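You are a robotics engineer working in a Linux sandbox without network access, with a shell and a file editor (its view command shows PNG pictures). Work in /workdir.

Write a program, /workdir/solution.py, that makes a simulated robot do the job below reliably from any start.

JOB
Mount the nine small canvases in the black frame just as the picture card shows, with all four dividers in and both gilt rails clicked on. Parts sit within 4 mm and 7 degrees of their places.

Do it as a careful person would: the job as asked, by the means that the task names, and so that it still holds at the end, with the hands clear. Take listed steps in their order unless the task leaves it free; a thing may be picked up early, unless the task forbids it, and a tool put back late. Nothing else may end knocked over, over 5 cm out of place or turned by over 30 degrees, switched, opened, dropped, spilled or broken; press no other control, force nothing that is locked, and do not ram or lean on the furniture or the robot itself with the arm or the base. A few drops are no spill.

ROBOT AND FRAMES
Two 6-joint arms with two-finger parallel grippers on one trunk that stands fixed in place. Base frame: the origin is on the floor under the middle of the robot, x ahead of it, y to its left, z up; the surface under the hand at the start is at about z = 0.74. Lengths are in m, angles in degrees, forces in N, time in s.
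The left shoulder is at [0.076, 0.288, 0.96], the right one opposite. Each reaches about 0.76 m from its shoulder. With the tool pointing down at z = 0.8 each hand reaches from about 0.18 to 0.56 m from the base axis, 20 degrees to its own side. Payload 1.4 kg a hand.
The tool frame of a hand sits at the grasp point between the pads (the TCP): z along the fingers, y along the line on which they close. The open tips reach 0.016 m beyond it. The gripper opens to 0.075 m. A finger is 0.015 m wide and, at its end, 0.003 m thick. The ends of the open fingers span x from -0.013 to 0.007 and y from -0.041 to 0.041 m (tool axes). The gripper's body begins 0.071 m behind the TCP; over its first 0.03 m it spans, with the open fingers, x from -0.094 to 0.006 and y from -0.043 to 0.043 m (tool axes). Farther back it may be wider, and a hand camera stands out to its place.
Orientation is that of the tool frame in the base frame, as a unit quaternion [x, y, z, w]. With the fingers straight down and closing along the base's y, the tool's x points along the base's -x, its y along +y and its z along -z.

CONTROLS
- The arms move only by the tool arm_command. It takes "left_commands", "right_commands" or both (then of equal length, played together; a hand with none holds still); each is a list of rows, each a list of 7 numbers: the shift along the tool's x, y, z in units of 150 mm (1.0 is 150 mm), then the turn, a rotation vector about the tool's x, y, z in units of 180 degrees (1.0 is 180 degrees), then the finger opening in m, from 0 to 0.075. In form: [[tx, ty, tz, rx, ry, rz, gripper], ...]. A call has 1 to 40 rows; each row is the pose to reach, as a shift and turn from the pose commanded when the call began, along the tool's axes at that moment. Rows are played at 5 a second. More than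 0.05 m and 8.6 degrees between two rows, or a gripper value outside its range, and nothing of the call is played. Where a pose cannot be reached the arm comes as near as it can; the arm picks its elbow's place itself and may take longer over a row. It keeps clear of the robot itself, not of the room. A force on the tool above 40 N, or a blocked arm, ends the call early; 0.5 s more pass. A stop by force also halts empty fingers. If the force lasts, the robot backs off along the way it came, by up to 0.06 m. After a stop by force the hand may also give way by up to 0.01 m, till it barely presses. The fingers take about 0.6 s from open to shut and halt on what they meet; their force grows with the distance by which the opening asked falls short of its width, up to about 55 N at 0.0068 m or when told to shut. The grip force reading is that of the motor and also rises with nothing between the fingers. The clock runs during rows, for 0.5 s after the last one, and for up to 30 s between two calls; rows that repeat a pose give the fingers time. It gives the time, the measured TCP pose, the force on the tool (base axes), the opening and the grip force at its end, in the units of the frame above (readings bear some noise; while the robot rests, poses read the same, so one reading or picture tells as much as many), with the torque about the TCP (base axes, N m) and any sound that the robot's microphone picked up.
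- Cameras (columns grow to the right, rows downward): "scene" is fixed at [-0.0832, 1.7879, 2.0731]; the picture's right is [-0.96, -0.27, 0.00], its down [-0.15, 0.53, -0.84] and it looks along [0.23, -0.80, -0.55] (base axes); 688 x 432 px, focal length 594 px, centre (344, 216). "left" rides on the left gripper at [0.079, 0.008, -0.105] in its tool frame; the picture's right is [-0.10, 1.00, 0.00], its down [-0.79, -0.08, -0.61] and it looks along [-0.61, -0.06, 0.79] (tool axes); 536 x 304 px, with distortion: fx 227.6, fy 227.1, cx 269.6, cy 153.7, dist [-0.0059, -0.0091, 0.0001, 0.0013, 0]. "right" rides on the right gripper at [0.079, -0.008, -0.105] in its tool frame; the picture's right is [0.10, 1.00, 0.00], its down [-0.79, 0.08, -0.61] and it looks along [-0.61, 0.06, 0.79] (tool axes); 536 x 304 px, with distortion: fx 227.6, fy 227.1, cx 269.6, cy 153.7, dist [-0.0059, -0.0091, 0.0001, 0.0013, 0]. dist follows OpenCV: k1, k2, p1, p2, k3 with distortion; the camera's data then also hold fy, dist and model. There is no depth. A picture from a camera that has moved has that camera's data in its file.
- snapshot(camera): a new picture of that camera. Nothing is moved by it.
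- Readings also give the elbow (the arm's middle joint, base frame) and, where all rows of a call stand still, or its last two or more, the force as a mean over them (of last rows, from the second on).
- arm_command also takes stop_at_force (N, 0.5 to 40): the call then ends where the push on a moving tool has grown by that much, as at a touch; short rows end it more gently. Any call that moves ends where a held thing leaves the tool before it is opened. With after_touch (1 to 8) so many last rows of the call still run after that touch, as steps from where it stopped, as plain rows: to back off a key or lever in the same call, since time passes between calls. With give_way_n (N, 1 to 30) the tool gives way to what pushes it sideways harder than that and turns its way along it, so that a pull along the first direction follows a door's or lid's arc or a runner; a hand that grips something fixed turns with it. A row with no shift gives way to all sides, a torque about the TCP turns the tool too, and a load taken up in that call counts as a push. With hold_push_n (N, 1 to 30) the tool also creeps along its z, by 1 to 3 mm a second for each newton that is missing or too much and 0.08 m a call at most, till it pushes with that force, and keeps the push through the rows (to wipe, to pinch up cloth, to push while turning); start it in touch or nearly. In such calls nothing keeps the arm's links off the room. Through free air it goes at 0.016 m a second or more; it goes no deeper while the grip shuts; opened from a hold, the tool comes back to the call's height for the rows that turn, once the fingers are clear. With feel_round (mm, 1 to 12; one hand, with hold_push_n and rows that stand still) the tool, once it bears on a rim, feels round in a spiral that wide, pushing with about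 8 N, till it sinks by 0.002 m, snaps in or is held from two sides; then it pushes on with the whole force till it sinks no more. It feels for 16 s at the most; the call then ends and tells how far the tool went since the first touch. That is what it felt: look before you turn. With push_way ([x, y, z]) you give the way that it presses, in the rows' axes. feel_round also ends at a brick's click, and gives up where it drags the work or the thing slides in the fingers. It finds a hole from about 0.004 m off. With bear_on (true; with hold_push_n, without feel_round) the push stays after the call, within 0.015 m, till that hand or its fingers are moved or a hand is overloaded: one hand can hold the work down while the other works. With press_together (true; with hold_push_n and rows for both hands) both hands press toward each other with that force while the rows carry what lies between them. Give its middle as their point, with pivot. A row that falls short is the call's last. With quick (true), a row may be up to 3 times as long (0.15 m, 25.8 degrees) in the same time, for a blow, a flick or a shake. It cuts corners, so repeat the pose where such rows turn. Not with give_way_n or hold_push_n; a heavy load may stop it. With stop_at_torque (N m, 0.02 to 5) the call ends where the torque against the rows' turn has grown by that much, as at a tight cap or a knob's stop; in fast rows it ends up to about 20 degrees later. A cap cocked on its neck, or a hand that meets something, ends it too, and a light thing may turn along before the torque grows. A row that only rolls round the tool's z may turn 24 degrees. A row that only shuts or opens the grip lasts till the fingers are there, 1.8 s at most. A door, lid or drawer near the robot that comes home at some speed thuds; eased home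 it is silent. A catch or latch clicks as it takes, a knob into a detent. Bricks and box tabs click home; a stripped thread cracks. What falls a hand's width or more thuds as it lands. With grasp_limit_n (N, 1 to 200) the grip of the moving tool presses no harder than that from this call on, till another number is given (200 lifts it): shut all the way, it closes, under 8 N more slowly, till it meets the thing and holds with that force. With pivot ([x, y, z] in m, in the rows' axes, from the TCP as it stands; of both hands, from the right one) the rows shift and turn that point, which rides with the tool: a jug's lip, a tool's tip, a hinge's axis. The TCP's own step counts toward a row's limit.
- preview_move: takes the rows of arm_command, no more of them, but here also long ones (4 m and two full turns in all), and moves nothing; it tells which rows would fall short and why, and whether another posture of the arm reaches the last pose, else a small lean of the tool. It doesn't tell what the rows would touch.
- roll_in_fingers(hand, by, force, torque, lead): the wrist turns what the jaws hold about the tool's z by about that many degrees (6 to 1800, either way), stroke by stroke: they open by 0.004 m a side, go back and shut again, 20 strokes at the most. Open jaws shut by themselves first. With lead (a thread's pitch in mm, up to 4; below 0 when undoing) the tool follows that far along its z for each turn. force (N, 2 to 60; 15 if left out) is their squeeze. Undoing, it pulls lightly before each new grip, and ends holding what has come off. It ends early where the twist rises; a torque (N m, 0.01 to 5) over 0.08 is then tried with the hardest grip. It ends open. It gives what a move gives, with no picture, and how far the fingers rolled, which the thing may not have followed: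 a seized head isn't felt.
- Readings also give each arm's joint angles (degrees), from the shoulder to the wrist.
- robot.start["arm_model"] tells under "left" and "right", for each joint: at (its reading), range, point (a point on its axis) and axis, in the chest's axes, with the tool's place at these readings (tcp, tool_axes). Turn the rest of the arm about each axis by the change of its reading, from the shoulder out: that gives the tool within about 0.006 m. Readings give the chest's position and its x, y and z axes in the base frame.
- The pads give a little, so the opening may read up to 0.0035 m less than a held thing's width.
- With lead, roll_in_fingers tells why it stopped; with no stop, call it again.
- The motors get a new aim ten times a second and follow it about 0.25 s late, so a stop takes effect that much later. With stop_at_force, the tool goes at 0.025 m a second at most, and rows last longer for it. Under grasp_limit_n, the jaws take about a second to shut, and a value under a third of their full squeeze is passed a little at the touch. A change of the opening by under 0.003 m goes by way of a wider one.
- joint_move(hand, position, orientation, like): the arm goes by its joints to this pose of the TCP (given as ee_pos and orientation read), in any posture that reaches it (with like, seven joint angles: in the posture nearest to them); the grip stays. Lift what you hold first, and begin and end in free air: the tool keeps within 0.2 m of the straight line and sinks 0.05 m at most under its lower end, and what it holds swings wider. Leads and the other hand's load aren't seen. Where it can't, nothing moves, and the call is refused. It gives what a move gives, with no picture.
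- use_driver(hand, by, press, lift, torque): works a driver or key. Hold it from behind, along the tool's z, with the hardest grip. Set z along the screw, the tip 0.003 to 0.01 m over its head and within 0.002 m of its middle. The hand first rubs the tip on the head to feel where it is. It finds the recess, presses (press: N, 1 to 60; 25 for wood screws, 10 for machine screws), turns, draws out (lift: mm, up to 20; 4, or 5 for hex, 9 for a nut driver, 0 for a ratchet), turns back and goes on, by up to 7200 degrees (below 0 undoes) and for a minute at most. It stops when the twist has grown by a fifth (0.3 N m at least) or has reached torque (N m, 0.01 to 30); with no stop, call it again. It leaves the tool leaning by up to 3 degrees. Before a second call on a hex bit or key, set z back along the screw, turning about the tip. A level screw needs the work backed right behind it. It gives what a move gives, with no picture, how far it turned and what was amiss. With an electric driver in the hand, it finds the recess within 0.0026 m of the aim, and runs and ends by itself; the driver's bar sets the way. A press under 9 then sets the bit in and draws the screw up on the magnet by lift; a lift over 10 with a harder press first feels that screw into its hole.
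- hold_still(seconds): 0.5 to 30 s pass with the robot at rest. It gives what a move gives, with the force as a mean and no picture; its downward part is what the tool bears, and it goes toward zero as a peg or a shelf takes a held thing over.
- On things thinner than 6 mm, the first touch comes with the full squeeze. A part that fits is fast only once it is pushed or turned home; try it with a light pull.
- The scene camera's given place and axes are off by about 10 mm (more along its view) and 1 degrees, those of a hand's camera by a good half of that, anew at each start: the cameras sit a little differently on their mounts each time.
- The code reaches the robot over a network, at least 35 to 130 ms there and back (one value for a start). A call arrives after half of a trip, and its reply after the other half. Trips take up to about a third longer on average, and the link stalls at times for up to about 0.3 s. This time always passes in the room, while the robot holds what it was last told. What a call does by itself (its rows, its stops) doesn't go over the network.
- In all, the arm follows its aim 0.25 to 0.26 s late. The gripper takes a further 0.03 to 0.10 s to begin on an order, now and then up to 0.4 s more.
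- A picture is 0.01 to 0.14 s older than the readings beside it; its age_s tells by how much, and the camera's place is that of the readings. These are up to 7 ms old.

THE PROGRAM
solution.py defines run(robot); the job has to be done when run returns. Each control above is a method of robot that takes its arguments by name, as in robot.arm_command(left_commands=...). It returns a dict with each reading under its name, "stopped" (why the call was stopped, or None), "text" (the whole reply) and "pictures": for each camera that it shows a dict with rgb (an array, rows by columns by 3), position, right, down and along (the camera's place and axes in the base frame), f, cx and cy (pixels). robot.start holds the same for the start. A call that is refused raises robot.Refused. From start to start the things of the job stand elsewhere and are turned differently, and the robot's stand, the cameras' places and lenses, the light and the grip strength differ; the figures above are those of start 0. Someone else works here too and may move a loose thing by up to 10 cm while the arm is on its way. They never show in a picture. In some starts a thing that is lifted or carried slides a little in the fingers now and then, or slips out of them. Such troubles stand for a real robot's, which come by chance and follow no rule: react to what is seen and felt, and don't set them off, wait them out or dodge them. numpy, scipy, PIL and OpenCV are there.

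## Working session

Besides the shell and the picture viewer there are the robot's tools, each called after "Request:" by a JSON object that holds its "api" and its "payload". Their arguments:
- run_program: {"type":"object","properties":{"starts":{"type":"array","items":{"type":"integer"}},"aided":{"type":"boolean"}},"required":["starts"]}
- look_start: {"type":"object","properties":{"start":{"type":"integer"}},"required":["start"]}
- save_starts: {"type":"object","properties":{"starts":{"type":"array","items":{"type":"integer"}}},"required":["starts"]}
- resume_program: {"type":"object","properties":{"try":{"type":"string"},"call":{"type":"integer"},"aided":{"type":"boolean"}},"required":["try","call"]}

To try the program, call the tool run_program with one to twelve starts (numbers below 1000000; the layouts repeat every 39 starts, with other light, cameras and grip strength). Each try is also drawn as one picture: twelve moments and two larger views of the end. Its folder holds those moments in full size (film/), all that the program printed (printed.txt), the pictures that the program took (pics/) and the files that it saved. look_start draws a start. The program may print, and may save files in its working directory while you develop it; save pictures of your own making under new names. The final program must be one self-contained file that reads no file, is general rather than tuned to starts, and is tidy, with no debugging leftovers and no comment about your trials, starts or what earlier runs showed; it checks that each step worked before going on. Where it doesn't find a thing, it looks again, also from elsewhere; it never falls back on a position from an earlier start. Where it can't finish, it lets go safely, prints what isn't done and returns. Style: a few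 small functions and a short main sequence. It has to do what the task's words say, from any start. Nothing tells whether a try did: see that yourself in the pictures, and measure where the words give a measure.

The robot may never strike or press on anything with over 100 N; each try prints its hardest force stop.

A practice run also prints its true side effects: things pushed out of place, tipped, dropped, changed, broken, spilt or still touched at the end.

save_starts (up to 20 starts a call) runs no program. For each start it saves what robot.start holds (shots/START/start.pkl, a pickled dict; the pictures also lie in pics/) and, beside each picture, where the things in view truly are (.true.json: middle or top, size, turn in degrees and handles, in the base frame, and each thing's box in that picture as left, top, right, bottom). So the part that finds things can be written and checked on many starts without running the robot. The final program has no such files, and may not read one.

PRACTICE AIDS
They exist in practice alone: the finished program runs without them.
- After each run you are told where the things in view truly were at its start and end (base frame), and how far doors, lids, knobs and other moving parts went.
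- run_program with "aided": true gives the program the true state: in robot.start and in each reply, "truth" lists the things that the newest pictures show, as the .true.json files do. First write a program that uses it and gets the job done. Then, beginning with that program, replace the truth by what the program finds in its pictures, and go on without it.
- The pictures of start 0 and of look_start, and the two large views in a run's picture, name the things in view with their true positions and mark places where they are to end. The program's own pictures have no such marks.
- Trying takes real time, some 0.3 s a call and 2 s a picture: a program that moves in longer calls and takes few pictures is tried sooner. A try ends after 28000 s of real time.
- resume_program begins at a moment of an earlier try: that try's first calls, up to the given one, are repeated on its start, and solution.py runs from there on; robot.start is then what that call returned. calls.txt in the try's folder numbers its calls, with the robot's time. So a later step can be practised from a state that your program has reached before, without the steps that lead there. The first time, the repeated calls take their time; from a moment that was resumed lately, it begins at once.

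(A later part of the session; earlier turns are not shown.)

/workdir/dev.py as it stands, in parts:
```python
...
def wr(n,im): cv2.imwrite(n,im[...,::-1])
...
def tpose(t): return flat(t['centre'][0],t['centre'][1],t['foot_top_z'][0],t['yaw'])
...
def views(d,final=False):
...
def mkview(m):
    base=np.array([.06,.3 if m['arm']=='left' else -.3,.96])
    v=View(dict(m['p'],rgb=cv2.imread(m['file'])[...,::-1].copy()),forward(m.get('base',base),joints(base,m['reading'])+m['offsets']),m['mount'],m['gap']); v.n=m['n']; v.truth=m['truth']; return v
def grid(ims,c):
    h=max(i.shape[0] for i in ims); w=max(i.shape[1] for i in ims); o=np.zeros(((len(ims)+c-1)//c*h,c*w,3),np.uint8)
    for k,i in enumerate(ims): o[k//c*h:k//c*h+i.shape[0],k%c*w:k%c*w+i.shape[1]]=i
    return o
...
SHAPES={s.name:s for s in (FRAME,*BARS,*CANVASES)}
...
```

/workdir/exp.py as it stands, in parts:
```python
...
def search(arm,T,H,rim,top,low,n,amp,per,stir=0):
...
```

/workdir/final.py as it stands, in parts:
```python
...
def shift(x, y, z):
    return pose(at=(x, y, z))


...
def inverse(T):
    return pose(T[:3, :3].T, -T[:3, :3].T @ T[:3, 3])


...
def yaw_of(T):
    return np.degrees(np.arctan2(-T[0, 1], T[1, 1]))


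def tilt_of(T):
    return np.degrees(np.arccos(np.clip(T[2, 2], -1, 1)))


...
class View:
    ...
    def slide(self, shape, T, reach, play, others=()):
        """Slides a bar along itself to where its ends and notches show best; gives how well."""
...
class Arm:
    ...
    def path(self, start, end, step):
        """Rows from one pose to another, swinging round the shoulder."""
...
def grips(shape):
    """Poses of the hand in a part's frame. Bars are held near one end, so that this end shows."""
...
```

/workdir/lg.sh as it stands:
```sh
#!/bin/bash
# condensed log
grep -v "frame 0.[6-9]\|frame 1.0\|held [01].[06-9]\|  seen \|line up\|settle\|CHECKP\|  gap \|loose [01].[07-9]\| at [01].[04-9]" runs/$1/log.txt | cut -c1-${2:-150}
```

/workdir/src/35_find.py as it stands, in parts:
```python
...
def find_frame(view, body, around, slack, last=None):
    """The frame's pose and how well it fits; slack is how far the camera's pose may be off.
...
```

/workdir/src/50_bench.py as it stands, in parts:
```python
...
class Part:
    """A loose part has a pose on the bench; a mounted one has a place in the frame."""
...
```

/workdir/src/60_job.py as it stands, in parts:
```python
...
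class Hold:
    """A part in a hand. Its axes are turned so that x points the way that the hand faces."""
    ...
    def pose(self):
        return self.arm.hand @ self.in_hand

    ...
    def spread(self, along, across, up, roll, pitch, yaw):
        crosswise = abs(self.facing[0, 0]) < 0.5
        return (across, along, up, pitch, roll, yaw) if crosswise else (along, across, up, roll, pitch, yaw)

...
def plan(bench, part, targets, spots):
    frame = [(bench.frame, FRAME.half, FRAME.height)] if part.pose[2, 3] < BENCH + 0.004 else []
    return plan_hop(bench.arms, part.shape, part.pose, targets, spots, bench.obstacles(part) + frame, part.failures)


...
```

```bash
cd /workdir && for s in 17 31 35 36; do echo == $s; ./lg.sh 037_start$s 175 | grep -v "  found.* 0.[89][0-9] $\|dip \|set down\|sits.*\[0.[89][0-9]* *[01].[089][0-9]* *\]\|stroke 0.*z 0..[012] " | sed -n '4,200p' | grep -v "PLAN.*True $" | head -48; done
```

```text
== 17
  rest 0.71 [350.96 151.21 738.25  -0.02   0.03 -95.03]
  found gilt rail [442.73 288.98 738.29   0.6   -0.76  89.93] 0.73 
  found gilt rail [404.03 391.98 738.87   0.73  -0.23 104.36] 0.70 
  glare 65
DRAW [437.17 -79.15 739.98   0.15  -0.19 -89.79] [380.   -79.15 739.98   0.15  -0.19 -89.79]
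   slide 0.0 left [-107.    -60.9    24.9  -127.28  127.28    0.  ]
    frame 0.56 [-2.65 -1.09 -1.15 -0.36  0.04 -0.35]
   stroke 0 [ 1.58 -0.68 -0.8  -0.8   0.2  -0.12] [] TRUE(0 0 z 0..5 yaw 1) n 84
   sits white divider [0.75 0.67] [1. 0. 0. 0.] apart 1.17 off [-0.1 -0.3 -0.1  0.1 -0.4  0.2] TRUE(0 0 z 0..0 yaw 0) n 86
    frame 0.58 [-0.03 -2.12 -0.22 -0.23 -0.14 -0.04]
   sits white divider [0.68 0.72] [1. 0. 0. 0.] apart 1.55 off [ 0.2 -0.2 -0.1 -0.4 -0.9  0.4] TRUE(0 1 z 0..0 yaw 0) n 95
    held 0.55 [-0.07  0.01  0.17 -0.06  0.23  0.1 ] T(1 -5 2 tilt 0/0) n 99
    held 0.47 [-0.2  -0.15  0.22 -0.19  0.11 -0.17] T(0 -4 1 tilt 1/1) n 100
    held 0.56 [ 1.04 -0.14 -0.92  0.08 -0.67  0.51] T(-1 -3 2 tilt 0/0) n 106
    held 0.59 [-0.26  0.09  0.44  0.03  0.19  0.17] T(1 -7 0 tilt 2/1) n 126
    held 0.44 [-0.25 -0.05  0.16 -0.15  0.31 -0.14] T(0 -6 0 tilt 1/1) n 127
    held 0.43 [ 0.32 -0.11  0.1  -0.13 -0.5  -0.01] T(0 -6 -0 tilt 1/1) n 129
   sits lake canvas [0.72 0.96] [ 0.92  0.03 -0.38  0.06] apart 1.53 off [ 0.4 -0.8  0.   0.3 -0.8 -0.1] TRUE(1 -2 z 0..0 yaw 0) n 142
   sits tree canvas [0.75 0.77] [0.93 0.45 0.69 0.49] apart 1.49 off [-0.9 -0.1 -0.3 -0.7 -0.2  0. ] TRUE(-1 0 z 0..0 yaw 0) n 151
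1036 PLAN cloud canvas 5.1 right side -90 lean 30 [ 624. -300.  738.  137.] [ 380. -420.  740.  122.] False 
    loose 0.66 [ 2.75  0.24  1.08 -0.33  0.07 -0.06] [ 1.12  0.16 -0.03  0.24] T(-2 3 1 tilt 0/1) n 162
    at 0.24 [ 0.5  -0.91  1.41 -0.9  -0.47 -0.17] T(-2 3 1 tilt 0/1) n 163
    held 0.44 [ 0.1  -0.28  0.98 -0.2  -0.33  0.52] T(-4 -2 -0 tilt 1/1) n 164
    held 0.54 [ 0.56 -0.47  0.05 -0.48 -0.65  0.37] T(1 0 1 tilt 1/1) n 167
    loose 0.59 [ 1.54  4.16 11.27  0.93 -0.43 -0.39] [ 1.04 -0.85 -0.89 -0.67] T(-3 -9 -7 tilt 0/2) n 175
    held 0.49 [-0.09 -0.04  0.03 -0.1   0.06 -0.15] T(1 -7 -0 tilt 0/0) n 181
    loose 0.59 [ 4.99  1.88 -0.29  0.3  -0.    0.25] ends 0.41 T(-3 -4 2 tilt 0/1) n 185
    at 0.22 [ 0.52  0.08 -0.07  0.72  0.13  0.07] T(-3 -4 2 tilt 0/1) n 186
    held 0.44 [-0.17  0.59 -0.01 -0.06 -0.01  0.09] T(5 -4 2 tilt 0/1) n 187
    held 0.41 [-0.   -0.3   0.01 -0.01  0.01 -0.05] T(6 1 1 tilt 1/0) n 188
    held 0.59 [-0.61  0.2   0.   -0.02 -0.01 -0.04] T(6 0 0 tilt 1/0) n 189
    held 0.57 [ 0.04 -0.62 -0.    0.01 -0.05 -0.83] T(6 2 1 tilt 0/0) n 190
    held 0.54 [-1.45  0.27 -0.   -0.   -0.02  0.43] T(8 1 0 tilt 0/0) n 191
   stroke 0 [ 1.86 -1.44  8.11 -2.   -0.39 -0.3 ] [] TRUE(-1 -10 z 7..7 yaw 0) n 192
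    held 0.59 [-0.86 -0.07 -0.01  0.   -0.05 -0.06] T(10 2 1 tilt 1/1) n 194
   stroke 1 [ 1.71 -0.98  6.37 -1.89  0.28 -0.2 ] [] TRUE(-0 -11 z 7..7 yaw 0) n 195
    held 0.58 [-1.36  0.06 -0.    0.01 -0.    0.19] T(12 0 2 tilt 0/0) n 197
    held 0.56 [-1.48 -0.33 -0.01  0.01 -0.04 -0.44] T(13 2 2 tilt 0/0) n 198
   stroke 2 [ 1.84 -0.16  6.94 -1.75  0.13  0.01] [] TRUE(1 -14 z 7..7 yaw 1) n 199
    opened []
   stroke 0 [ 0.81  0.26  5.99 -1.88 -0.24  0.08] [] TRUE(1 0 z 0..6 yaw 1) n 207
   TEXT left heard: snap
   stroke 1 [ 0.79  0.54  1.54 -1.97  0.34 -0.7 ] ['snap'] TRUE(1 -1 z 0..0 yaw 0) n 212
    opened ['snap']
   TEXT left heard: pop
   TEXT left heard: snap
   pressed 8 ['snap', 'pop', 'snap'] [ 1.58  1.98 -4.09  0.68 -0.    0.08]
   sits gilt rail [0.75 0.79] [1. 0. 0. 0.] apart 1.25 off [ 0.6 -0.6 -0.5 -0.2 -0.1 -0.1] TRUE(1 -1 z 0..0 yaw 0) n 215
== 31
  rest 0.74 [468.87 256.72 738.15  -0.62   0.24 -89.92]
  found gilt rail [486.62 367.23 736.48   1.63  -0.88  89.82] 1.00 
  glare 0
DRAW [482.47  33.62 740.     0.     0.   -88.48] [370.    13.62 740.     0.     0.   -88.48]
   slide 0.0 left [-107.    -60.9    24.9  -127.28  127.28    0.  ]
   stroke 0 [ 4.96 -0.01  2.51 -1.2  -0.31  0.14] [] TRUE(-1 4 z 0..10 yaw 1) n 49
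252 PLAN grey divider 0.0 left side 90 lean 0 [382.  38. 748. -88.] [308. 300. 740. -13.] False askew
   sits white divider [0.67 0.68] [1. 0. 0. 0.] apart 1.08 off [ 0.2 -0.4 -0.1 -0.3 -0.3 -0.1] TRUE(0 -0 z 0..0 yaw 0) n 82
   sits white divider [0.7 0.7] [1. 0. 0. 0.] apart 1.12 off [ 0.  -0.4 -0.2 -0.3 -0.7  0.5] TRUE(-1 0 z 0..0 yaw 0) n 92
689 PLAN field canvas 2.0 right side -0 lean 0 [ 346. -266.  737.   37.] [ 308. -420.  740.  -88.] False 
    loose 0.62 [-0.83  1.1  -3.29  0.13 -0.08 -0.04] [ 0.47 -0.18 -0.08 -0.3 ] T(2 2 3 tilt 0/0) n 106
    held 0.47 [-0.15 -0.06  0.09 -0.03  0.13 -0.05] T(2 -7 3 tilt 1/0) n 110
    held 0.52 [-0.06  0.    0.17 -0.02 -0.02 -0.01] T(2 -7 2 tilt 1/0) n 111
   sits sun canvas [0.91 0.76] [ 0.9  -0.34 -0.4  -0.18] apart 1.49 off [ 0.1 -0.4  0.   0.4 -0.3 -0.1] TRUE(1 -0 z 0..0 yaw -1) n 124
    held 0.47 [-0.6  -0.28  0.12 -0.09  0.89 -0.03] T(2 -9 -0 tilt 1/1) n 129
    held 0.53 [ 0.21  0.18 -0.06 -0.16 -0.29 -0.02] T(3 -8 -1 tilt 1/1) n 130
957 PLAN tree canvas 2.0 right side -90 lean 0 [ 537. -313.  734.   24.] [ 308. -420.  740.   92.] False 
   sits tree canvas [0.53 0.85] [0.78 0.28 0.58 0.43] apart 1.24 off [-0.1 -0.6  0.4  0.3 -0.7  0.3] TRUE(-0 -1 z 0..0 yaw -1) n 155
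1039 PLAN moon canvas 5.2 right side -0 lean 30 [ 606. -188.  735.   -2.] [336. 220. 740.  62.] False 
    held 0.59 [-0.1   0.01  0.23  0.13  0.01  0.02] T(-4 1 2 tilt 0/0) n 163
    held 0.58 [-0.05  0.1   0.01  0.15  0.06  0.07] T(-3 2 1 tilt 0/0) n 164
    held 0.58 [-0.01  0.    0.01  0.05 -0.01  0.13] T(-2 1 1 tilt 0/0) n 165
1177 PLAN mountain canvas 3.4 right side -90 lean 20 [ 626. -337.  734.   73.] [ 308.  180.  740. -178.] False 
   sits mountain canvas [0.96 0.78] [ 0.97 -0.69 -0.48 -0.64] apart 1.49 off [-0.9  0.8 -0.1 -1.1  0.8 -0. ] TRUE(-1 0 z 0..0 yaw 0) n 180
    loose 0.69 [ 2.42 -2.13  0.94  1.09 -0.66 -0.73] [ 1.16  0.22 -0.24  0.19] T(1 3 1 tilt 0/1) n 181
    at 0.19 [ 0.39 -1.03 -0.05 -0.55 -1.39 -0.03] T(1 3 1 tilt 0/1) n 182
    held 0.55 [ 1.    0.32 -1.28 -0.37 -1.15  0.5 ] T(1 -2 1 tilt 1/2) n 183
    frame 0.41 [-0.27 -2.98  3.39 -0.31  0.31  0.09]
    held 0.54 [-1.27  0.32  0.43 -0.26  0.53  0.35] T(-0 -9 -0 tilt 3/1) n 185
    held 0.59 [ 0.18  0.02  0.31  0.03 -0.54 -0.09] T(-0 -9 -1 tilt 2/1) n 186
   TEXT left heard: snap
    opened ['snap']
   sits gilt rail [0.84 0.73] [1. 0. 0. 0.] apart 1.14 off [ 0.5 -1.  -1.  -0.3 -0.  -0.3] TRUE(0 0 z 0..0 yaw 0) n 199
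    held 0.49 [-0.05  0.01  0.02 -0.01  0.04  0.3 ] T(0 4 -2 tilt 1/0) n 204
    held 0.52 [-0.1   0.    0.03 -0.    0.06  0.22] T(-0 4 -1 tilt 0/1) n 205
   TEXT left heard: snap
    opened ['snap', 'snap']
   TEXT left heard: pop
   TEXT left heard: snap
   pressed 8 ['snap', 'snap', 'pop', 'snap'] [-1.96 -0.1  -7.42  0.63 -0.22  0.06]
   sits gilt rail [0.75 0.8 ] [1. 0. 0. 0.] apart 0.91 off [-0.6 -1.3 -0.7 -1.1 -0.1 -1.5] TRUE(-1 -0 z 0..0 yaw 0) n 209
   sits field canvas [0.78 0.92] [ 0.92 -0.02 -0.14 -0.03] apart 1.46 off [-1.6 -1.4 -0.1 -1.5 -1.5  0.1] TRUE(-2 -1 z 0..0 yaw 0) n 211
END cpu 63 calls 654
== 35
  rest 0.72 [515.51 240.33 738.46  -0.13   0.12 -89.43]
  found gilt rail [549.34 374.45 736.56   0.17   1.03  87.54] 1.00 
  glare 0
CLEAR [539.41 -18.43 740.     0.     0.   -89.29] [400.   -18.43 740.     0.     0.   -89.29] ['bird canvas']
121 PLAN bird canvas 0.0 right side -0 lean 0 [367. -29. 740. -52.] [ 330. -460.  740.  -89.] False 
DRAW [539.41 -18.43 740.     0.     0.   -89.29] [400.   -18.43 740.     0.     0.   -89.29]
   slide 1.3 left [-107.    -64.77   25.8  -118.71  118.71   16.68]
    held 0.58 [ 0.08 -0.13  0.02 -0.01 -0.02 -0.08] T(-1 -6 2 tilt 1/1) n 53
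   stroke 0 [ 3.59  0.43  3.49 -1.54 -0.41 -0.04] [] TRUE(0 4 z 0..10 yaw 0) n 58
388 PLAN grey divider 0.0 right side 90 lean 0 [410. -61. 751. -90.] [ 414. -260.  740.  -90.] False askew
    loose 0.12 [ 2.05  0.14 -0.02  0.    0.01  1.12] ends 0.19 T(-2 6 0 tilt 3/0) n 61
  found grey divider [417.05 -44.83 748.56  -0.19  -0.04  93.62] 0.90 askew
423 PLAN grey divider 0.0 right side -90 lean 0 [417. -45. 749.  94.] [ 358. -380.  740.   32.] False askew
    frame 0.50 [ 1.97 -1.71  1.47 -0.62 -0.35 -1.69]
   sits white divider [0.82 0.67] [1. 0. 0. 0.] apart 1.19 off [ 0.1  0.8  0.1 -0.   0.8 -0.1] TRUE(-0 0 z 0..0 yaw 0) n 87
   sits white divider [0.65 0.67] [1. 0. 0. 0.] apart 1.02 off [-0.   0.8  0.3  0.1  0.6 -0.1] TRUE(0 -0 z 0..0 yaw 0) n 97
    frame 0.46 [ 1.7   3.   -4.28  1.4  -0.28  1.  ]
    held 0.57 [-0.21 -0.07  0.23  0.01  0.1  -0.06] T(-16 2 1 tilt 0/0) n 145
    held 0.58 [-0.02  0.    0.02  0.02  0.01 -0.  ] T(-16 2 1 tilt 0/0) n 146
   fetch [ 712.62 -299.96  734.35    0.05   -0.34   31.9 ] 2.25 [ 0. 45. 95.  0.] 9.815004339907164 [0.36 2.23]
   fetch [ 707.11 -302.45  738.7    -1.02   -0.12   30.83] 2.25 [ 0. 45. 95.  0.] 16.07041470187009 [0.35 2.36]
1210 PLAN moon canvas 8.7 right side -0 lean 40 [ 657. -301.  739.   31.] [358. 180. 740.  63.] False 
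    anchor right [14.68  6.56  4.05 -0.96  1.59  0.87]
    anchored [ 1.46  1.39  0.06 -0.21  0.11  0.09]
   TEXT right stopped in row 5 (right hand): the held thing left the tool; the commanded pose is now the measured one
    anchor right [0. 0. 0. 0. 0. 0.]
    anchored [-0.14 -0.07 -0.28  0.    0.    0.  ]
  TROUBLE the right arm is stopped: stopped in row 5 (right hand): the held thing left the tool; the commanded pose is now the measured one
1243 PLAN moon canvas 5.8 right side -90 lean 30 [ 622. -312.  738.   47.] [ 330.  180.  740. -177.] False 
    held 0.56 [ 0.88 -0.21  0.48  0.   -1.44  0.14] T(3 -1 2 tilt 1/2) n 171
    frame 0.47 [-0.61  0.18 -0.94 -0.21 -0.82 -1.64]
   sits moon canvas [0.95 0.74] [ 0.93 -0.39 -0.66 -0.52] apart 1.42 off [ 0.6  0.3 -0.4  0.4  0.3 -0.2] TRUE(0 -1 z 0..0 yaw 0) n 177
   fetch [ 759.29 -194.88  736.43    0.      0.02 -108.63] 4.679921948081044 [ 10.  69. -95.   0.] 8.770078051918956 [0.36 0.05]
   fetch [ 755.22 -195.5   738.33    0.58   -0.06 -107.8 ] 4.300000000000001 [-10.  66.  95.   0.] 11.449379349146382 [0.36 0.08]
   fetch [ 705.64 -202.    738.33    0.58   -0.06 -107.8 ] 2.25 [ 0. 45. 95.  0.] 13.740958484399071 [0.35 0.13]
   fetch [ 707.52 -203.94  728.86   -0.34   -0.11 -109.49] 2.25 [ 0. 45. 95.  0.] 11.07963236582745 [0.35 0.12]
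1402 PLAN tree canvas 7.5 right side 90 lean 40 [ 658. -210.  729. -109.] [ 330. -460.  740. -179.] False 
    anchor right [12.59 -5.05  2.75  0.49  1.81 -0.28]
    anchored [-0.89  0.08 -0.86 -0.27  0.28  0.47]
    frame 0.37 [-2.13  3.47  0.28  2.35  0.63  1.66]
    held 0.52 [-0.3   0.16  0.58 -0.04  0.06  0.1 ] T(-1 -15 1 tilt 0/0) n 187
    held 0.42 [-0.1  -0.04  0.07 -0.01  0.1  -0.01] T(-2 -15 1 tilt 0/1) n 188
    held 0.47 [-0.16  0.01 -0.46 -0.06  0.61 -0.02] T(-1 -16 1 tilt 0/1) n 189
   TEXT left heard: snap
    opened ['snap']
   sits gilt rail [0.77 0.73] [1. 0. 0. 0.] apart 1.17 off [ 0.8 -0.8 -1.  -0.1  0.2 -0.3] TRUE(1 0 z 0..0 yaw 1) n 201
    loose 0.63 [-1.44  6.05 -1.28  0.22  0.2   0.21] ends 0.38 T(-8 -6 1 tilt 0/0) n 202
   stroke 0 [ 2.1  -4.53  8.55 -1.76 -0.37 -0.45] ['snap'] TRUE(-4 -3 z 7..7 yaw 0) n 209
== 36
  rest 0.73 [447.56 105.29 739.28  -0.02  -0.21 -93.79]
  found gilt rail [542.03 308.92 737.89  -0.19   0.78 104.64] 1.00 
  glare 0
CLEAR [ 496.27 -133.37  740.      0.      0.    -85.35] [ 380.   -133.37  740.      0.      0.    -85.35] ['moon canvas']
122 PLAN moon canvas 0.0 right side -0 lean 0 [ 311. -292.  735.  -92.] [280.  60. 740.   5.] False 
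DRAW [ 496.27 -133.37  740.      0.      0.    -85.35] [ 380.   -133.37  740.      0.      0.    -85.35]
   slide 0.0 right [ 107.    -60.9    24.9  -127.28  127.28    0.  ]
    frame 0.42 [ 1.01 -0.96  1.47  0.02 -0.73 -1.01]
234 PLAN grey divider 4.1 left side 90 lean 0 [452. 171. 751. -94.] [336. 220. 740. -13.] False 
    held 0.26 [ 0.85  0.05  0.01 -0.    0.01 -0.9 ] T(-9 -3 1 tilt 3/4) n 56
    held 0.50 [-1.69  0.41 -0.07 -0.01 -0.06 -0.56] T(-4 -2 3 tilt 0/1) n 57
   stroke 0 [ 0.56  0.3   5.28  0.77 -0.02  0.25] [] TRUE(1 -4 z 0..10 yaw 0) n 61
401 PLAN grey divider 0.0 right side 90 lean 0 [ 394. -165.  748.  -87.] [ 364. -340.  740.  -87.] False askew
    held 0.58 [-0.3   0.48  0.01 -0.01  0.01 -0.87] T(-1 -2 5 tilt 4/2) n 65
   sits white divider [0.82 0.67] [1. 0. 0. 0.] apart 1.10 off [ 0.1  0.5 -0.1 -0.3  0.3  0.4] TRUE(-0 1 z 0..0 yaw -1) n 84
   sits white divider [0.68 0.79] [1. 0. 0. 0.] apart 0.45 off [-0.  -0.8 -0.2 -0.1 -0.6 -0. ] TRUE(-0 -0 z 0..0 yaw 0) n 94
   sits sun canvas [0.71 0.83] [ 0.92 -0.31 -0.44 -0.05] apart 1.43 off [ 0.8 -1.2 -0.1  0.5 -1.1 -0.2] TRUE(1 -1 z 0..0 yaw 0) n 112
795 PLAN moon canvas 2.4 right side -0 lean 0 [281.  61. 740.   5.] [ 308. -460.  740.   63.] False 
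    held 0.51 [ 0.01  0.02  0.08 -0.   -0.02 -0.01] T(-0 -2 2 tilt 0/1) n 138
1052 PLAN field canvas 5.2 right side -0 lean 30 [ 582. -540.  736.   16.] [ 364. -460.  740.  -57.] False 
    held 0.58 [-0.19 -0.08  0.24 -0.05  0.13 -0.04] T(0 -2 2 tilt 1/1) n 157
1128 PLAN cloud canvas 7.6 right side 90 lean 40 [ 681. -196.  735. -106.] [ 308. -460.  740. -177.] False 
    at 0.33 [-0.48 -0.05 -0.39 -0.08 -0.41 -0.24] T(1 -1 1 tilt 0/0) n 162
   fetch [ 738.17 -408.38  735.27   -0.21   -0.17   50.01] 2.7 [ 0. 54. 95.  0.] 14.162069462600758 [0.36 0.04]
   fetch [ 733.08 -407.5   738.71   -1.     -0.71   49.59] 2.5500000000000003 [ 0. 51. 95.  0.] 12.671240336672797 [0.36 0.05]
1250 PLAN tree canvas 7.7 right side -90 lean 40 [ 684. -400.  739.   50.] [ 336. -460.  740.  123.] False 
    anchor right [ 5.34 -2.1   4.14  0.33  0.68 -0.17]
    anchored [ 5.83 -1.89  4.38  0.37  0.78 -0.18]
   TEXT left heard: snap
    opened ['snap']
   TEXT left heard: pop
   TEXT left heard: snap
   pressed 8 ['snap', 'pop', 'snap'] [ 1.42  1.75 -3.59  0.5   0.04  0.17]
1415 PLAN gilt rail 2.5 left side -90 lean 0 [542. 309. 738. 105.] [308. 140. 740. -13.] False 
    opened ['pop', 'snap']
    held 0.46 [-0.07  0.58 -0.02  0.12 -0.01 -0.09] T(-1 -2 0 tilt 0/1) n 202
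   TEXT right heard: snap
    opened ['snap', 'snap']
   sits moon canvas [0.9  0.76] [ 0.94 -0.4  -0.52 -0.38] apart 2.24 off [ 0.7 -0.8  0.3  0.9 -1.2  0.4] TRUE(0 -0 z 0..0 yaw 0) n 210
   sits sun canvas [0.82 0.68] [ 0.93 -0.27 -0.48 -0.17] apart 2.18 off [ 0.7 -0.5  0.   0.8 -0.5  0.1] TRUE(1 -0 z 0..0 yaw 0) n 210
   sits barn canvas [0.89 1.  ] [ 0.35 -1.   -1.38 -1.11] apart 2.14 off [ 0.1 -1.  -0.2  0.5 -1.2  0.1] TRUE(0 -0 z 0..0 yaw 0) n 210
   sits field canvas [0.   0.85] [ 0.84 -0.14 -0.18 -0.06] apart 2.12 off [-0.6 -0.9 -1.  -0.5 -0.5 -0.9] TRUE(-1 -1 z 0..0 yaw 0) n 210
   sits field canvas [0.53 0.9 ] [ 0.91 -0.09 -0.22 -0.08] apart 1.42 off [-1.6 -1.   0.2 -1.5 -1.3  0.4] TRUE(-1 -1 z 0..0 yaw 0) n 212
   sits gilt rail [0.79 0.93] [1. 0. 0. 0.] apart -2.29 off [ 0.5 -0.3 -0.1  2.5  0.2 -1. ] TRUE(1 -1 z 0..0 yaw 0) n 210
END cpu 57 calls 657
```

```bash
cd /workdir && cat > t50.py <<'E'
exec(open('dev.py').read())
import sys
V=views('runs/037_start17'); ims=[]
for k in (185,186,187,188,191,198):
    v=mkview(V[k]); im=cv2.resize(v.picture['rgb'],None,fx=1.5,fy=1.5,interpolation=cv2.INTER_CUBIC); cv2.putText(im,str(k),(4,14),0,.5,(255,255,0)); ims.append(im)
wr('v/a.png',grid(ims,2))
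E
python3 t50.py; grep -n -B3 -A12 "held thing left" runs/037_start35/log.txt | cut -c1-160 | head -40
```

```text
476-      settle [ 0.41 -0.92  0.61  0.03  0.01 -0.09]
477-    at 0.79 [-0.8   1.56 -0.37 -0.87 -0.56  0.25] T(-10 -9 1 tilt 0/1) n 163
478-    gap 48.8
479:   TEXT right stopped in row 5 (right hand): the held thing left the tool; the commanded pose is now the measured one
480-    anchor right [0. 0. 0. 0. 0. 0.]
481-    anchored [-0.14 -0.07 -0.28  0.    0.    0.  ]
482:  TROUBLE the right arm is stopped: stopped in row 5 (right hand): the held thing left the tool; the commanded pose is now the measured one
483-  found moon canvas [ 621.81 -312.02  737.93   -0.55   -0.26   46.78] 0.97 
484-CHECKPOINT 517 moon canvas
485-1243 PLAN moon canvas 5.8 right side -90 lean 30 [ 622. -312.  738.   47.] [ 330.  180.  740. -177.] False 
486-    loose 1.00 [-1.72 -0.53  0.57 -0.24  0.07 -0.06] [ 1.17 -0.51 -0.6  -0.59] T(-12 -5 1 tilt 0/1) n 165
487-      settle [-1.25 -1.05 -1.54  0.13  0.03 -0.2 ]
488-      settle [-0.96  0.5  -1.52  0.04  0.34  0.1 ]
489-      settle [ 1.02  0.51  1.84 -0.05 -0.28 -0.01]
490-      settle [ 1.02 -0.64  0.66  0.05 -0.3   0.07]
491-    at 0.87 [-1.55 -0.86 -0.54 -0.32 -0.72 -0.14] T(-12 -5 1 tilt 0/1) n 166
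492-    gap 48.8
493-    held 0.77 [ 0.59  0.26  1.44 -0.13  1.19 -0.25] T(5 -14 1 tilt 1/1) n 167
494-      settle [-1.08 -2.   -4.36 -0.45  0.27  0.04]
```

View /workdir/v/a.png

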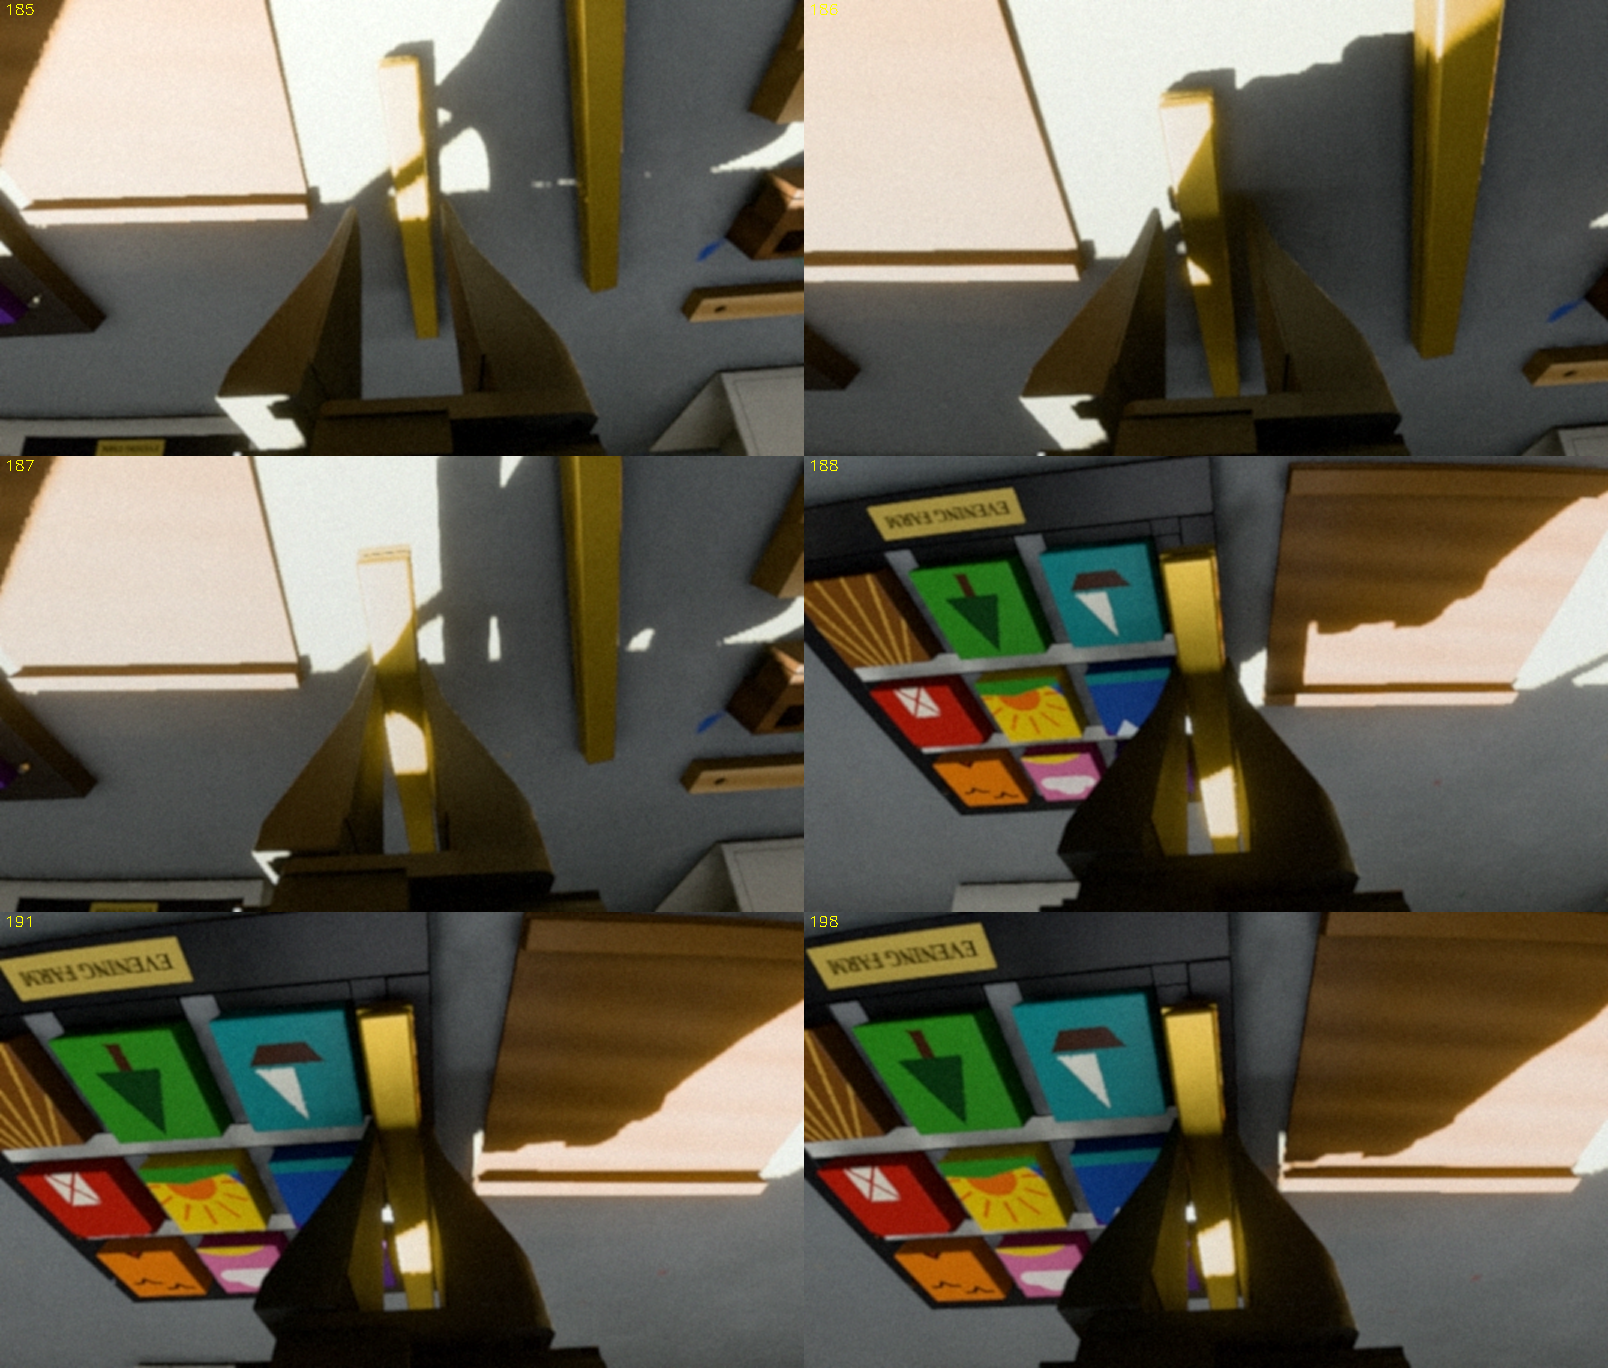

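```bash
cd /workdir && cat > t51.py <<'E'
exec(open('dev.py').read())
import sys
def say(*a): pass
rows=[]
for d in sorted(glob.glob('runs/'+sys.argv[1])):
    if not os.path.exists(d+'/views.pkl'): continue
    V=views(d); plan=None; fr=None
    for l in open(d+'/log.txt'):
        m=re.search(r'PLAN (grey divider|white divider|gilt rail|\w+ canvas) \S+ (\w+) side (\S+) lean (\S+) \[(.*?)\] \[(.*?)\] (\w+) ?(\w*)',l)
        if m: plan=m; first=True
        h=re.search(r'held (\S+) .* n (\d+)',l)
        if h and plan and 'canvas' not in plan[1] and plan[7]=='True' and V[int(h[2])]['tag'].startswith('insert') and first:
            first=False; v=mkview(V[int(h[2])]); shape=SHAPES[plan[1]]
            G=min(grips(shape),key=lambda G:abs(yaw_of(G)-float(plan[3]))+abs(180-tilt_of(G)-float(plan[4])))
            ft=[t for t in v.truth if 'frame' in t['name']]
            if not ft: continue
            Ft=tpose(ft[0]); F,q=find_frame(v,FRAME,Ft[:3,3],0.3,Ft)
            if F is None: F=Ft
            others=[(FRAME,F)]; P=Part(shape); res=[]
            class A: hand=v.hand
            hold=Hold(A,P,G); spread=hold.spread(0.002, 0.001, 0.0003, 0.3, 0.3, 1)
            for new in (0,1):
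              for off in (-.009,-.005,0,.005,.009):
                T=hold.pose@shift(0,off,0)
                for it in range(2):
                    T,q=v.fit(shape,T,spread,others,(8,5,3,2,2))
                    if new:
                        slid,ends=v.slide(shape,T,0.012,0,others); here=v.slide(shape,T,0.0015,0,others)[1]
                        if ends>here+0.15: T,q=v.fit(shape,slid,spread,others,(4,3,2,2))
                res.append((inverse(hold.pose)@T)[1,3]*1000)
            res=np.array(res); rows.append(res)
            print(d[5:].ljust(12),h[2].rjust(3),plan[1][:5],res[:5].round(0),res[5:].round(0),'%.2f'%here,'!' if np.ptp(res[5:])>2 or abs(res[7]-res[2])>1.5 else '',flush=True)
rows=np.array(rows); print('old',(np.abs(rows[:,:5]-np.median(rows[:,5:],1)[:,None])<1.5).mean(0),'new',(np.abs(rows[:,5:]-np.median(rows[:,5:],1)[:,None])<1.5).mean(0))
E
python3 t51.py '037*' > o1.txt 2>&1 & python3 t51.py '036*' > o2.txt 2>&1; wait; grep -h '!\|old\|Err' o1.txt o2.txt; wc -l o1.txt o2.txt; head -8 o1.txt
```

```text
037_start17   61 grey  [-10.  -5.  -0.   5.   9.] [-10.  -0.  -0.  -0.  -0.] 0.29 !
037_start17   71 grey  [-8. -5.  0.  5.  9.] [ 0. -5.  0.  0.  0.] 0.29 !
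037_start17   90 white [-9. -7.  1.  4.  4.] [-21. -19.   1.   4.   4.] 0.13 !
037_start17  188 gilt  [-7. -6.  1.  6.  9.] [-7. -6. -7. -7. -7.] 0.42 !
037_start17  203 gilt  [-8. -2. -2.  7.  7.] [-2. -2. -2.  7.  7.] 0.44 !
037_start17  237 gilt  [-9. -3.  3.  3.  7.] [ 3. -3.  3.  3.  3.] 0.57 !
037_start20   44 grey  [-11.  -3.  -1.   5.   9.] [-11.  -1.  -1.  -1.  -1.] 0.29 !
037_start20   54 grey  [-9. -2. -2.  5.  9.] [-9. -2. -2. -2. -2.] 0.29 !
037_start20  174 gilt  [-9. -4. -1.  8.  8.] [-1. -1. -1. -1.  8.] 0.51 !
037_start20  182 gilt  [-7. -3. -3.  6.  9.] [-3. -3. -3.  6. -3.] 0.57 !
037_start24   41 grey  [-10.  -1.  -1.   4.  10.] [-10.  -1.  -1.  -1.  -1.] 0.29 !
037_start24  170 gilt  [-9. -2. -1.  6.  6.] [-1. -2. -1.  6.  6.] 0.46 !
037_start24  179 gilt  [-1. -1. -1.  3.  7.] [-1. -1. -1. -1.  7.] 0.48 !
037_start3    54 grey  [-7. -5.  1.  1.  9.] [-7.  1.  1.  1.  1.] 0.29 !
037_start3    63 white [-9. -3. -1.  2.  6.] [-1. -3. -1. -0. -0.] 0.68 !
037_start31   45 grey  [-9. -2. -2.  5.  9.] [-9. -2. -2. -2. -2.] 0.29 !
037_start31   57 grey  [-11.  -0.   0.   5.   9.] [-11.  -0.   0.   0.   0.] 0.29 !
037_start31   67 grey  [-12.  -1.  -1.   5.   9.] [-12.  -1.  -1.  -1.  -1.] 0.29 !
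037_start31  193 gilt  [-9. -3. -3.  4.  9.] [-3. -3. -3.  4. 19.] 0.56 !
037_start32   41 grey  [-8.  0.  0.  5.  9.] [-8.  0.  0.  0.  0.] 0.29 !
037_start32   51 grey  [-9. -5.  1.  1.  9.] [-9.  1.  1.  1.  1.] 0.29 !
037_start32  101 white [-10.  -5.   1.   5.   5.] [3. 3. 3. 3. 3.] 0.68 !
037_start32  203 gilt  [-5. -5. -2.  6.  6.] [-2. -2. -2.  6.  6.] 0.55 !
037_start32  211 gilt  [-6. -3.  2.  5.  9.] [-2. -3.  2.  5.  5.] 0.74 !
037_start34   43 grey  [-9. -2. -2.  5.  9.] [-9. -2. -2. -2. -2.] 0.28 !
037_start34   69 white [-7. -5. -3.  1.  6.] [-7. -5. -3. -5. -5.] 0.70 !
037_start34  162 gilt  [-3. -3. -0.  5.  7.] [-0. -0. -0. -0.  7.] 0.54 !
037_start35   44 grey  [-11.  -4.  -1.   5.   9.] [-11.  -1.  -1.  -1.  -1.] 0.29 !
037_start35   54 grey  [-12.   1.   1.   1.   9.] [-12.   1.   1.   1.   1.] 0.28 !
037_start35   71 grey  [-9. -1. -1.  6. 10.] [-1. -1. -1.  6. 10.] 0.19 !
037_start35   91 white [-5. -1.  1.  3.  7.] [1. 1. 1. 3. 1.] 0.60 !
037_start35  205 gilt  [-7. -7.  1.  4.  7.] [-7. -7. -7. -7. -7.] 0.55 !
037_start36   57 grey  [-6. -5. -5.  5.  9.] [-6. -5. -5. -5.  9.] 0.07 !
037_start36   69 grey  [-8. -6.  1.  1.  9.] [-8. -6.  1.  1.  1.] 0.29 !
037_start36  202 gilt  [-10.  -2.  -1.   5.   9.] [-10.  -2.  -1.  -1.  -1.] 0.57 !
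037_start38   44 grey  [-8. -5.  2.  2.  9.] [-8.  2.  2.  2.  2.] 0.29 !
037_start38  178 gilt  [-6. -6. -2.  5.  7.] [-2. -2. -2.  7.  7.] 0.56 !
037_start38  192 gilt  [-11.  -7.   1.   7.   7.] [-11. -11.   1.   1.   1.] 0.57 !
037_start8    39 grey  [-9. -2. -2.  8.  8.] [-9. -2. -2. -2. -2.] 0.29 !
037_start8    47 grey  [-9. -5. -1.  5.  9.] [-9. -1. -1. -1. -1.] 0.29 !
037_start8    57 white [-10.  -5.   1.   2.   7.] [-21.   1.   1.   2.   1.] 0.66 !
037_start8   170 gilt  [-5. -3. -3.  5.  9.] [-3. -3. -3.  5. -3.] 0.40 !
037_start8   180 gilt  [-8. -4. -1.  5.  9.] [-1. -1. -1.  5. -1.] 0.57 !
old [0.07 0.46 0.93 0.3  0.01] new [0.67 0.88 0.97 0.83 0.83]
036_start10   39 grey  [-9. -6. -0.  5.  9.] [-9. -6. -0. -0. -0.] 0.29 !
036_start10  176 gilt  [-9. -5.  1.  6.  9.] [1. 1. 1. 6. 1.] 0.52 !
036_start13   42 grey  [-9. -5. -0.  3.  9.] [-0. -5. -0. -0. -0.] 0.29 !
036_start13   64 grey  [-9. -1. -1.  5.  9.] [-9. -1. -1. -1. -1.] 0.29 !
036_start13  225 gilt  [-6. -1.  0.  5.  6.] [-1. -1.  0.  5.  6.] 0.56 !
036_start13  237 gilt  [-9. -2. -2.  7.  7.] [-2. -2.  7.  7.  7.] 0.72 !
036_start16   45 grey  [-10.  -1.  -1.   5.   9.] [-10.  -1.  -1.  -1.  -1.] 0.29 !
036_start17   61 grey  [-9. -1. -1.  5.  9.] [-9. -1. -1. -1. -1.] 0.29 !
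036_start17   88 white [-9. -4. -1.  4.  4.] [-21.  -4.  -1.   4.   4.] 0.13 !
036_start20   44 grey  [-10.  -4.   1.   1.   9.] [-10.   1.   1.   1.   1.] 0.29 !
036_start20   52 grey  [-10.  -1.  -1.   5.   9.] [-10.  -1.  -1.  -1.  -1.] 0.29 !
036_start21   44 grey  [-9. -2. -2.  5.  9.] [-9. -2. -2. -2. -2.] 0.29 !
036_start21  185 gilt  [-10.  -4.  -2.   5.   9.] [-4. -4. -2. -4. -4.] 0.57 !
036_start21  196 gilt  [-10.   0.   1.   5.   9.] [1. 0. 1. 5. 1.] 0.57 !
036_start25   41 grey  [-9. -1. -1.  5.  9.] [-9. -1. -1. -0. -0.] 0.29 !
036_start25   54 grey  [-14.   0.   1.   1.   9.] [-14.   0.   1.   1.   1.] 0.29 !
036_start25  186 gilt  [-9. -4.  4.  4.  7.] [ 4. -4.  4.  4.  4.] 0.57 !
036_start26   44 grey  [-9. -5.  0.  5.  9.] [-9.  0.  0.  0.  0.] 0.29 !
036_start26  240 gilt  [-7. -7. -1.  6.  6.] [-3. -3. -1. -3. -3.] 0.56 !
036_start27   94 grey  [-9. -5.  0.  5.  9.] [ 0. -5.  0.  0.  0.] 0.29 !
036_start27  265 gilt  [-7. -5.  3.  6.  6.] [-7. -7.  3.  3.  3.] 0.57 !
036_start28   50 grey  [-10.  -5.   1.   1.   9.] [ 1.  1.  1.  1. 12.] 0.27 !
036_start28   59 grey  [-10.  -5.   2.   2.   9.] [2. 2. 2. 2. 9.] 0.16 !
036_start28  210 gilt  [-5. -2.  0.  4.  9.] [0. 0. 0. 4. 0.] 0.56 !
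036_start28  221 gilt  [-8. -1. -1.  3. 11.] [-1. -1. -1. -1. 11.] 0.55 !
036_start8    39 grey  [-8. -6. -0.  2.  9.] [-8. -6. -0.  2.  2.] 0.29 !
036_start8    47 grey  [-10.  -5.   0.   5.   9.] [-10.   0.   0.   0.   0.] 0.29 !
036_start9    55 grey  [-9. -2. -2.  5.  9.] [-9. -2. -2. -2. -2.] 0.29 !
036_start9    77 grey  [-10.  -0.  -0.   5.   9.] [-10.  -0.  -0.  -0.  -0.] 0.29 !
036_start9   210 gilt  [-5. -5. -2.  6. 11.] [-2. -2. -2.  6. 11.] 0.51 !
036_start9   220 gilt  [-7. -7. -1.  3. 10.] [-1. -1. -1.  3. -1.] 0.57 !
old [0.   0.44 0.96 0.26 0.01] new [0.75 0.88 0.97 0.88 0.9 ]
   70 o1.txt
   69 o2.txt
  139 total
037_start17   61 grey  [-10.  -5.  -0.   5.   9.] [-10.  -0.  -0.  -0.  -0.] 0.29 !
037_start17   71 grey  [-8. -5.  0.  5.  9.] [ 0. -5.  0.  0.  0.] 0.29 !
037_start17   81 white [-9. -5.  0.  0.  6.] [-1. -1.  0. -1. -1.] 0.70 
037_start17   90 white [-9. -7.  1.  4.  4.] [-21. -19.   1.   4.   4.] 0.13 !
037_start17  188 gilt  [-7. -6.  1.  6.  9.] [-7. -6. -7. -7. -7.] 0.42 !
037_start17  203 gilt  [-8. -2. -2.  7.  7.] [-2. -2. -2.  7.  7.] 0.44 !
037_start17  237 gilt  [-9. -3.  3.  3.  7.] [ 3. -3.  3.  3.  3.] 0.57 !
037_start20   44 grey  [-11.  -3.  -1.   5.   9.] [-11.  -1.  -1.  -1.  -1.] 0.29 !
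```

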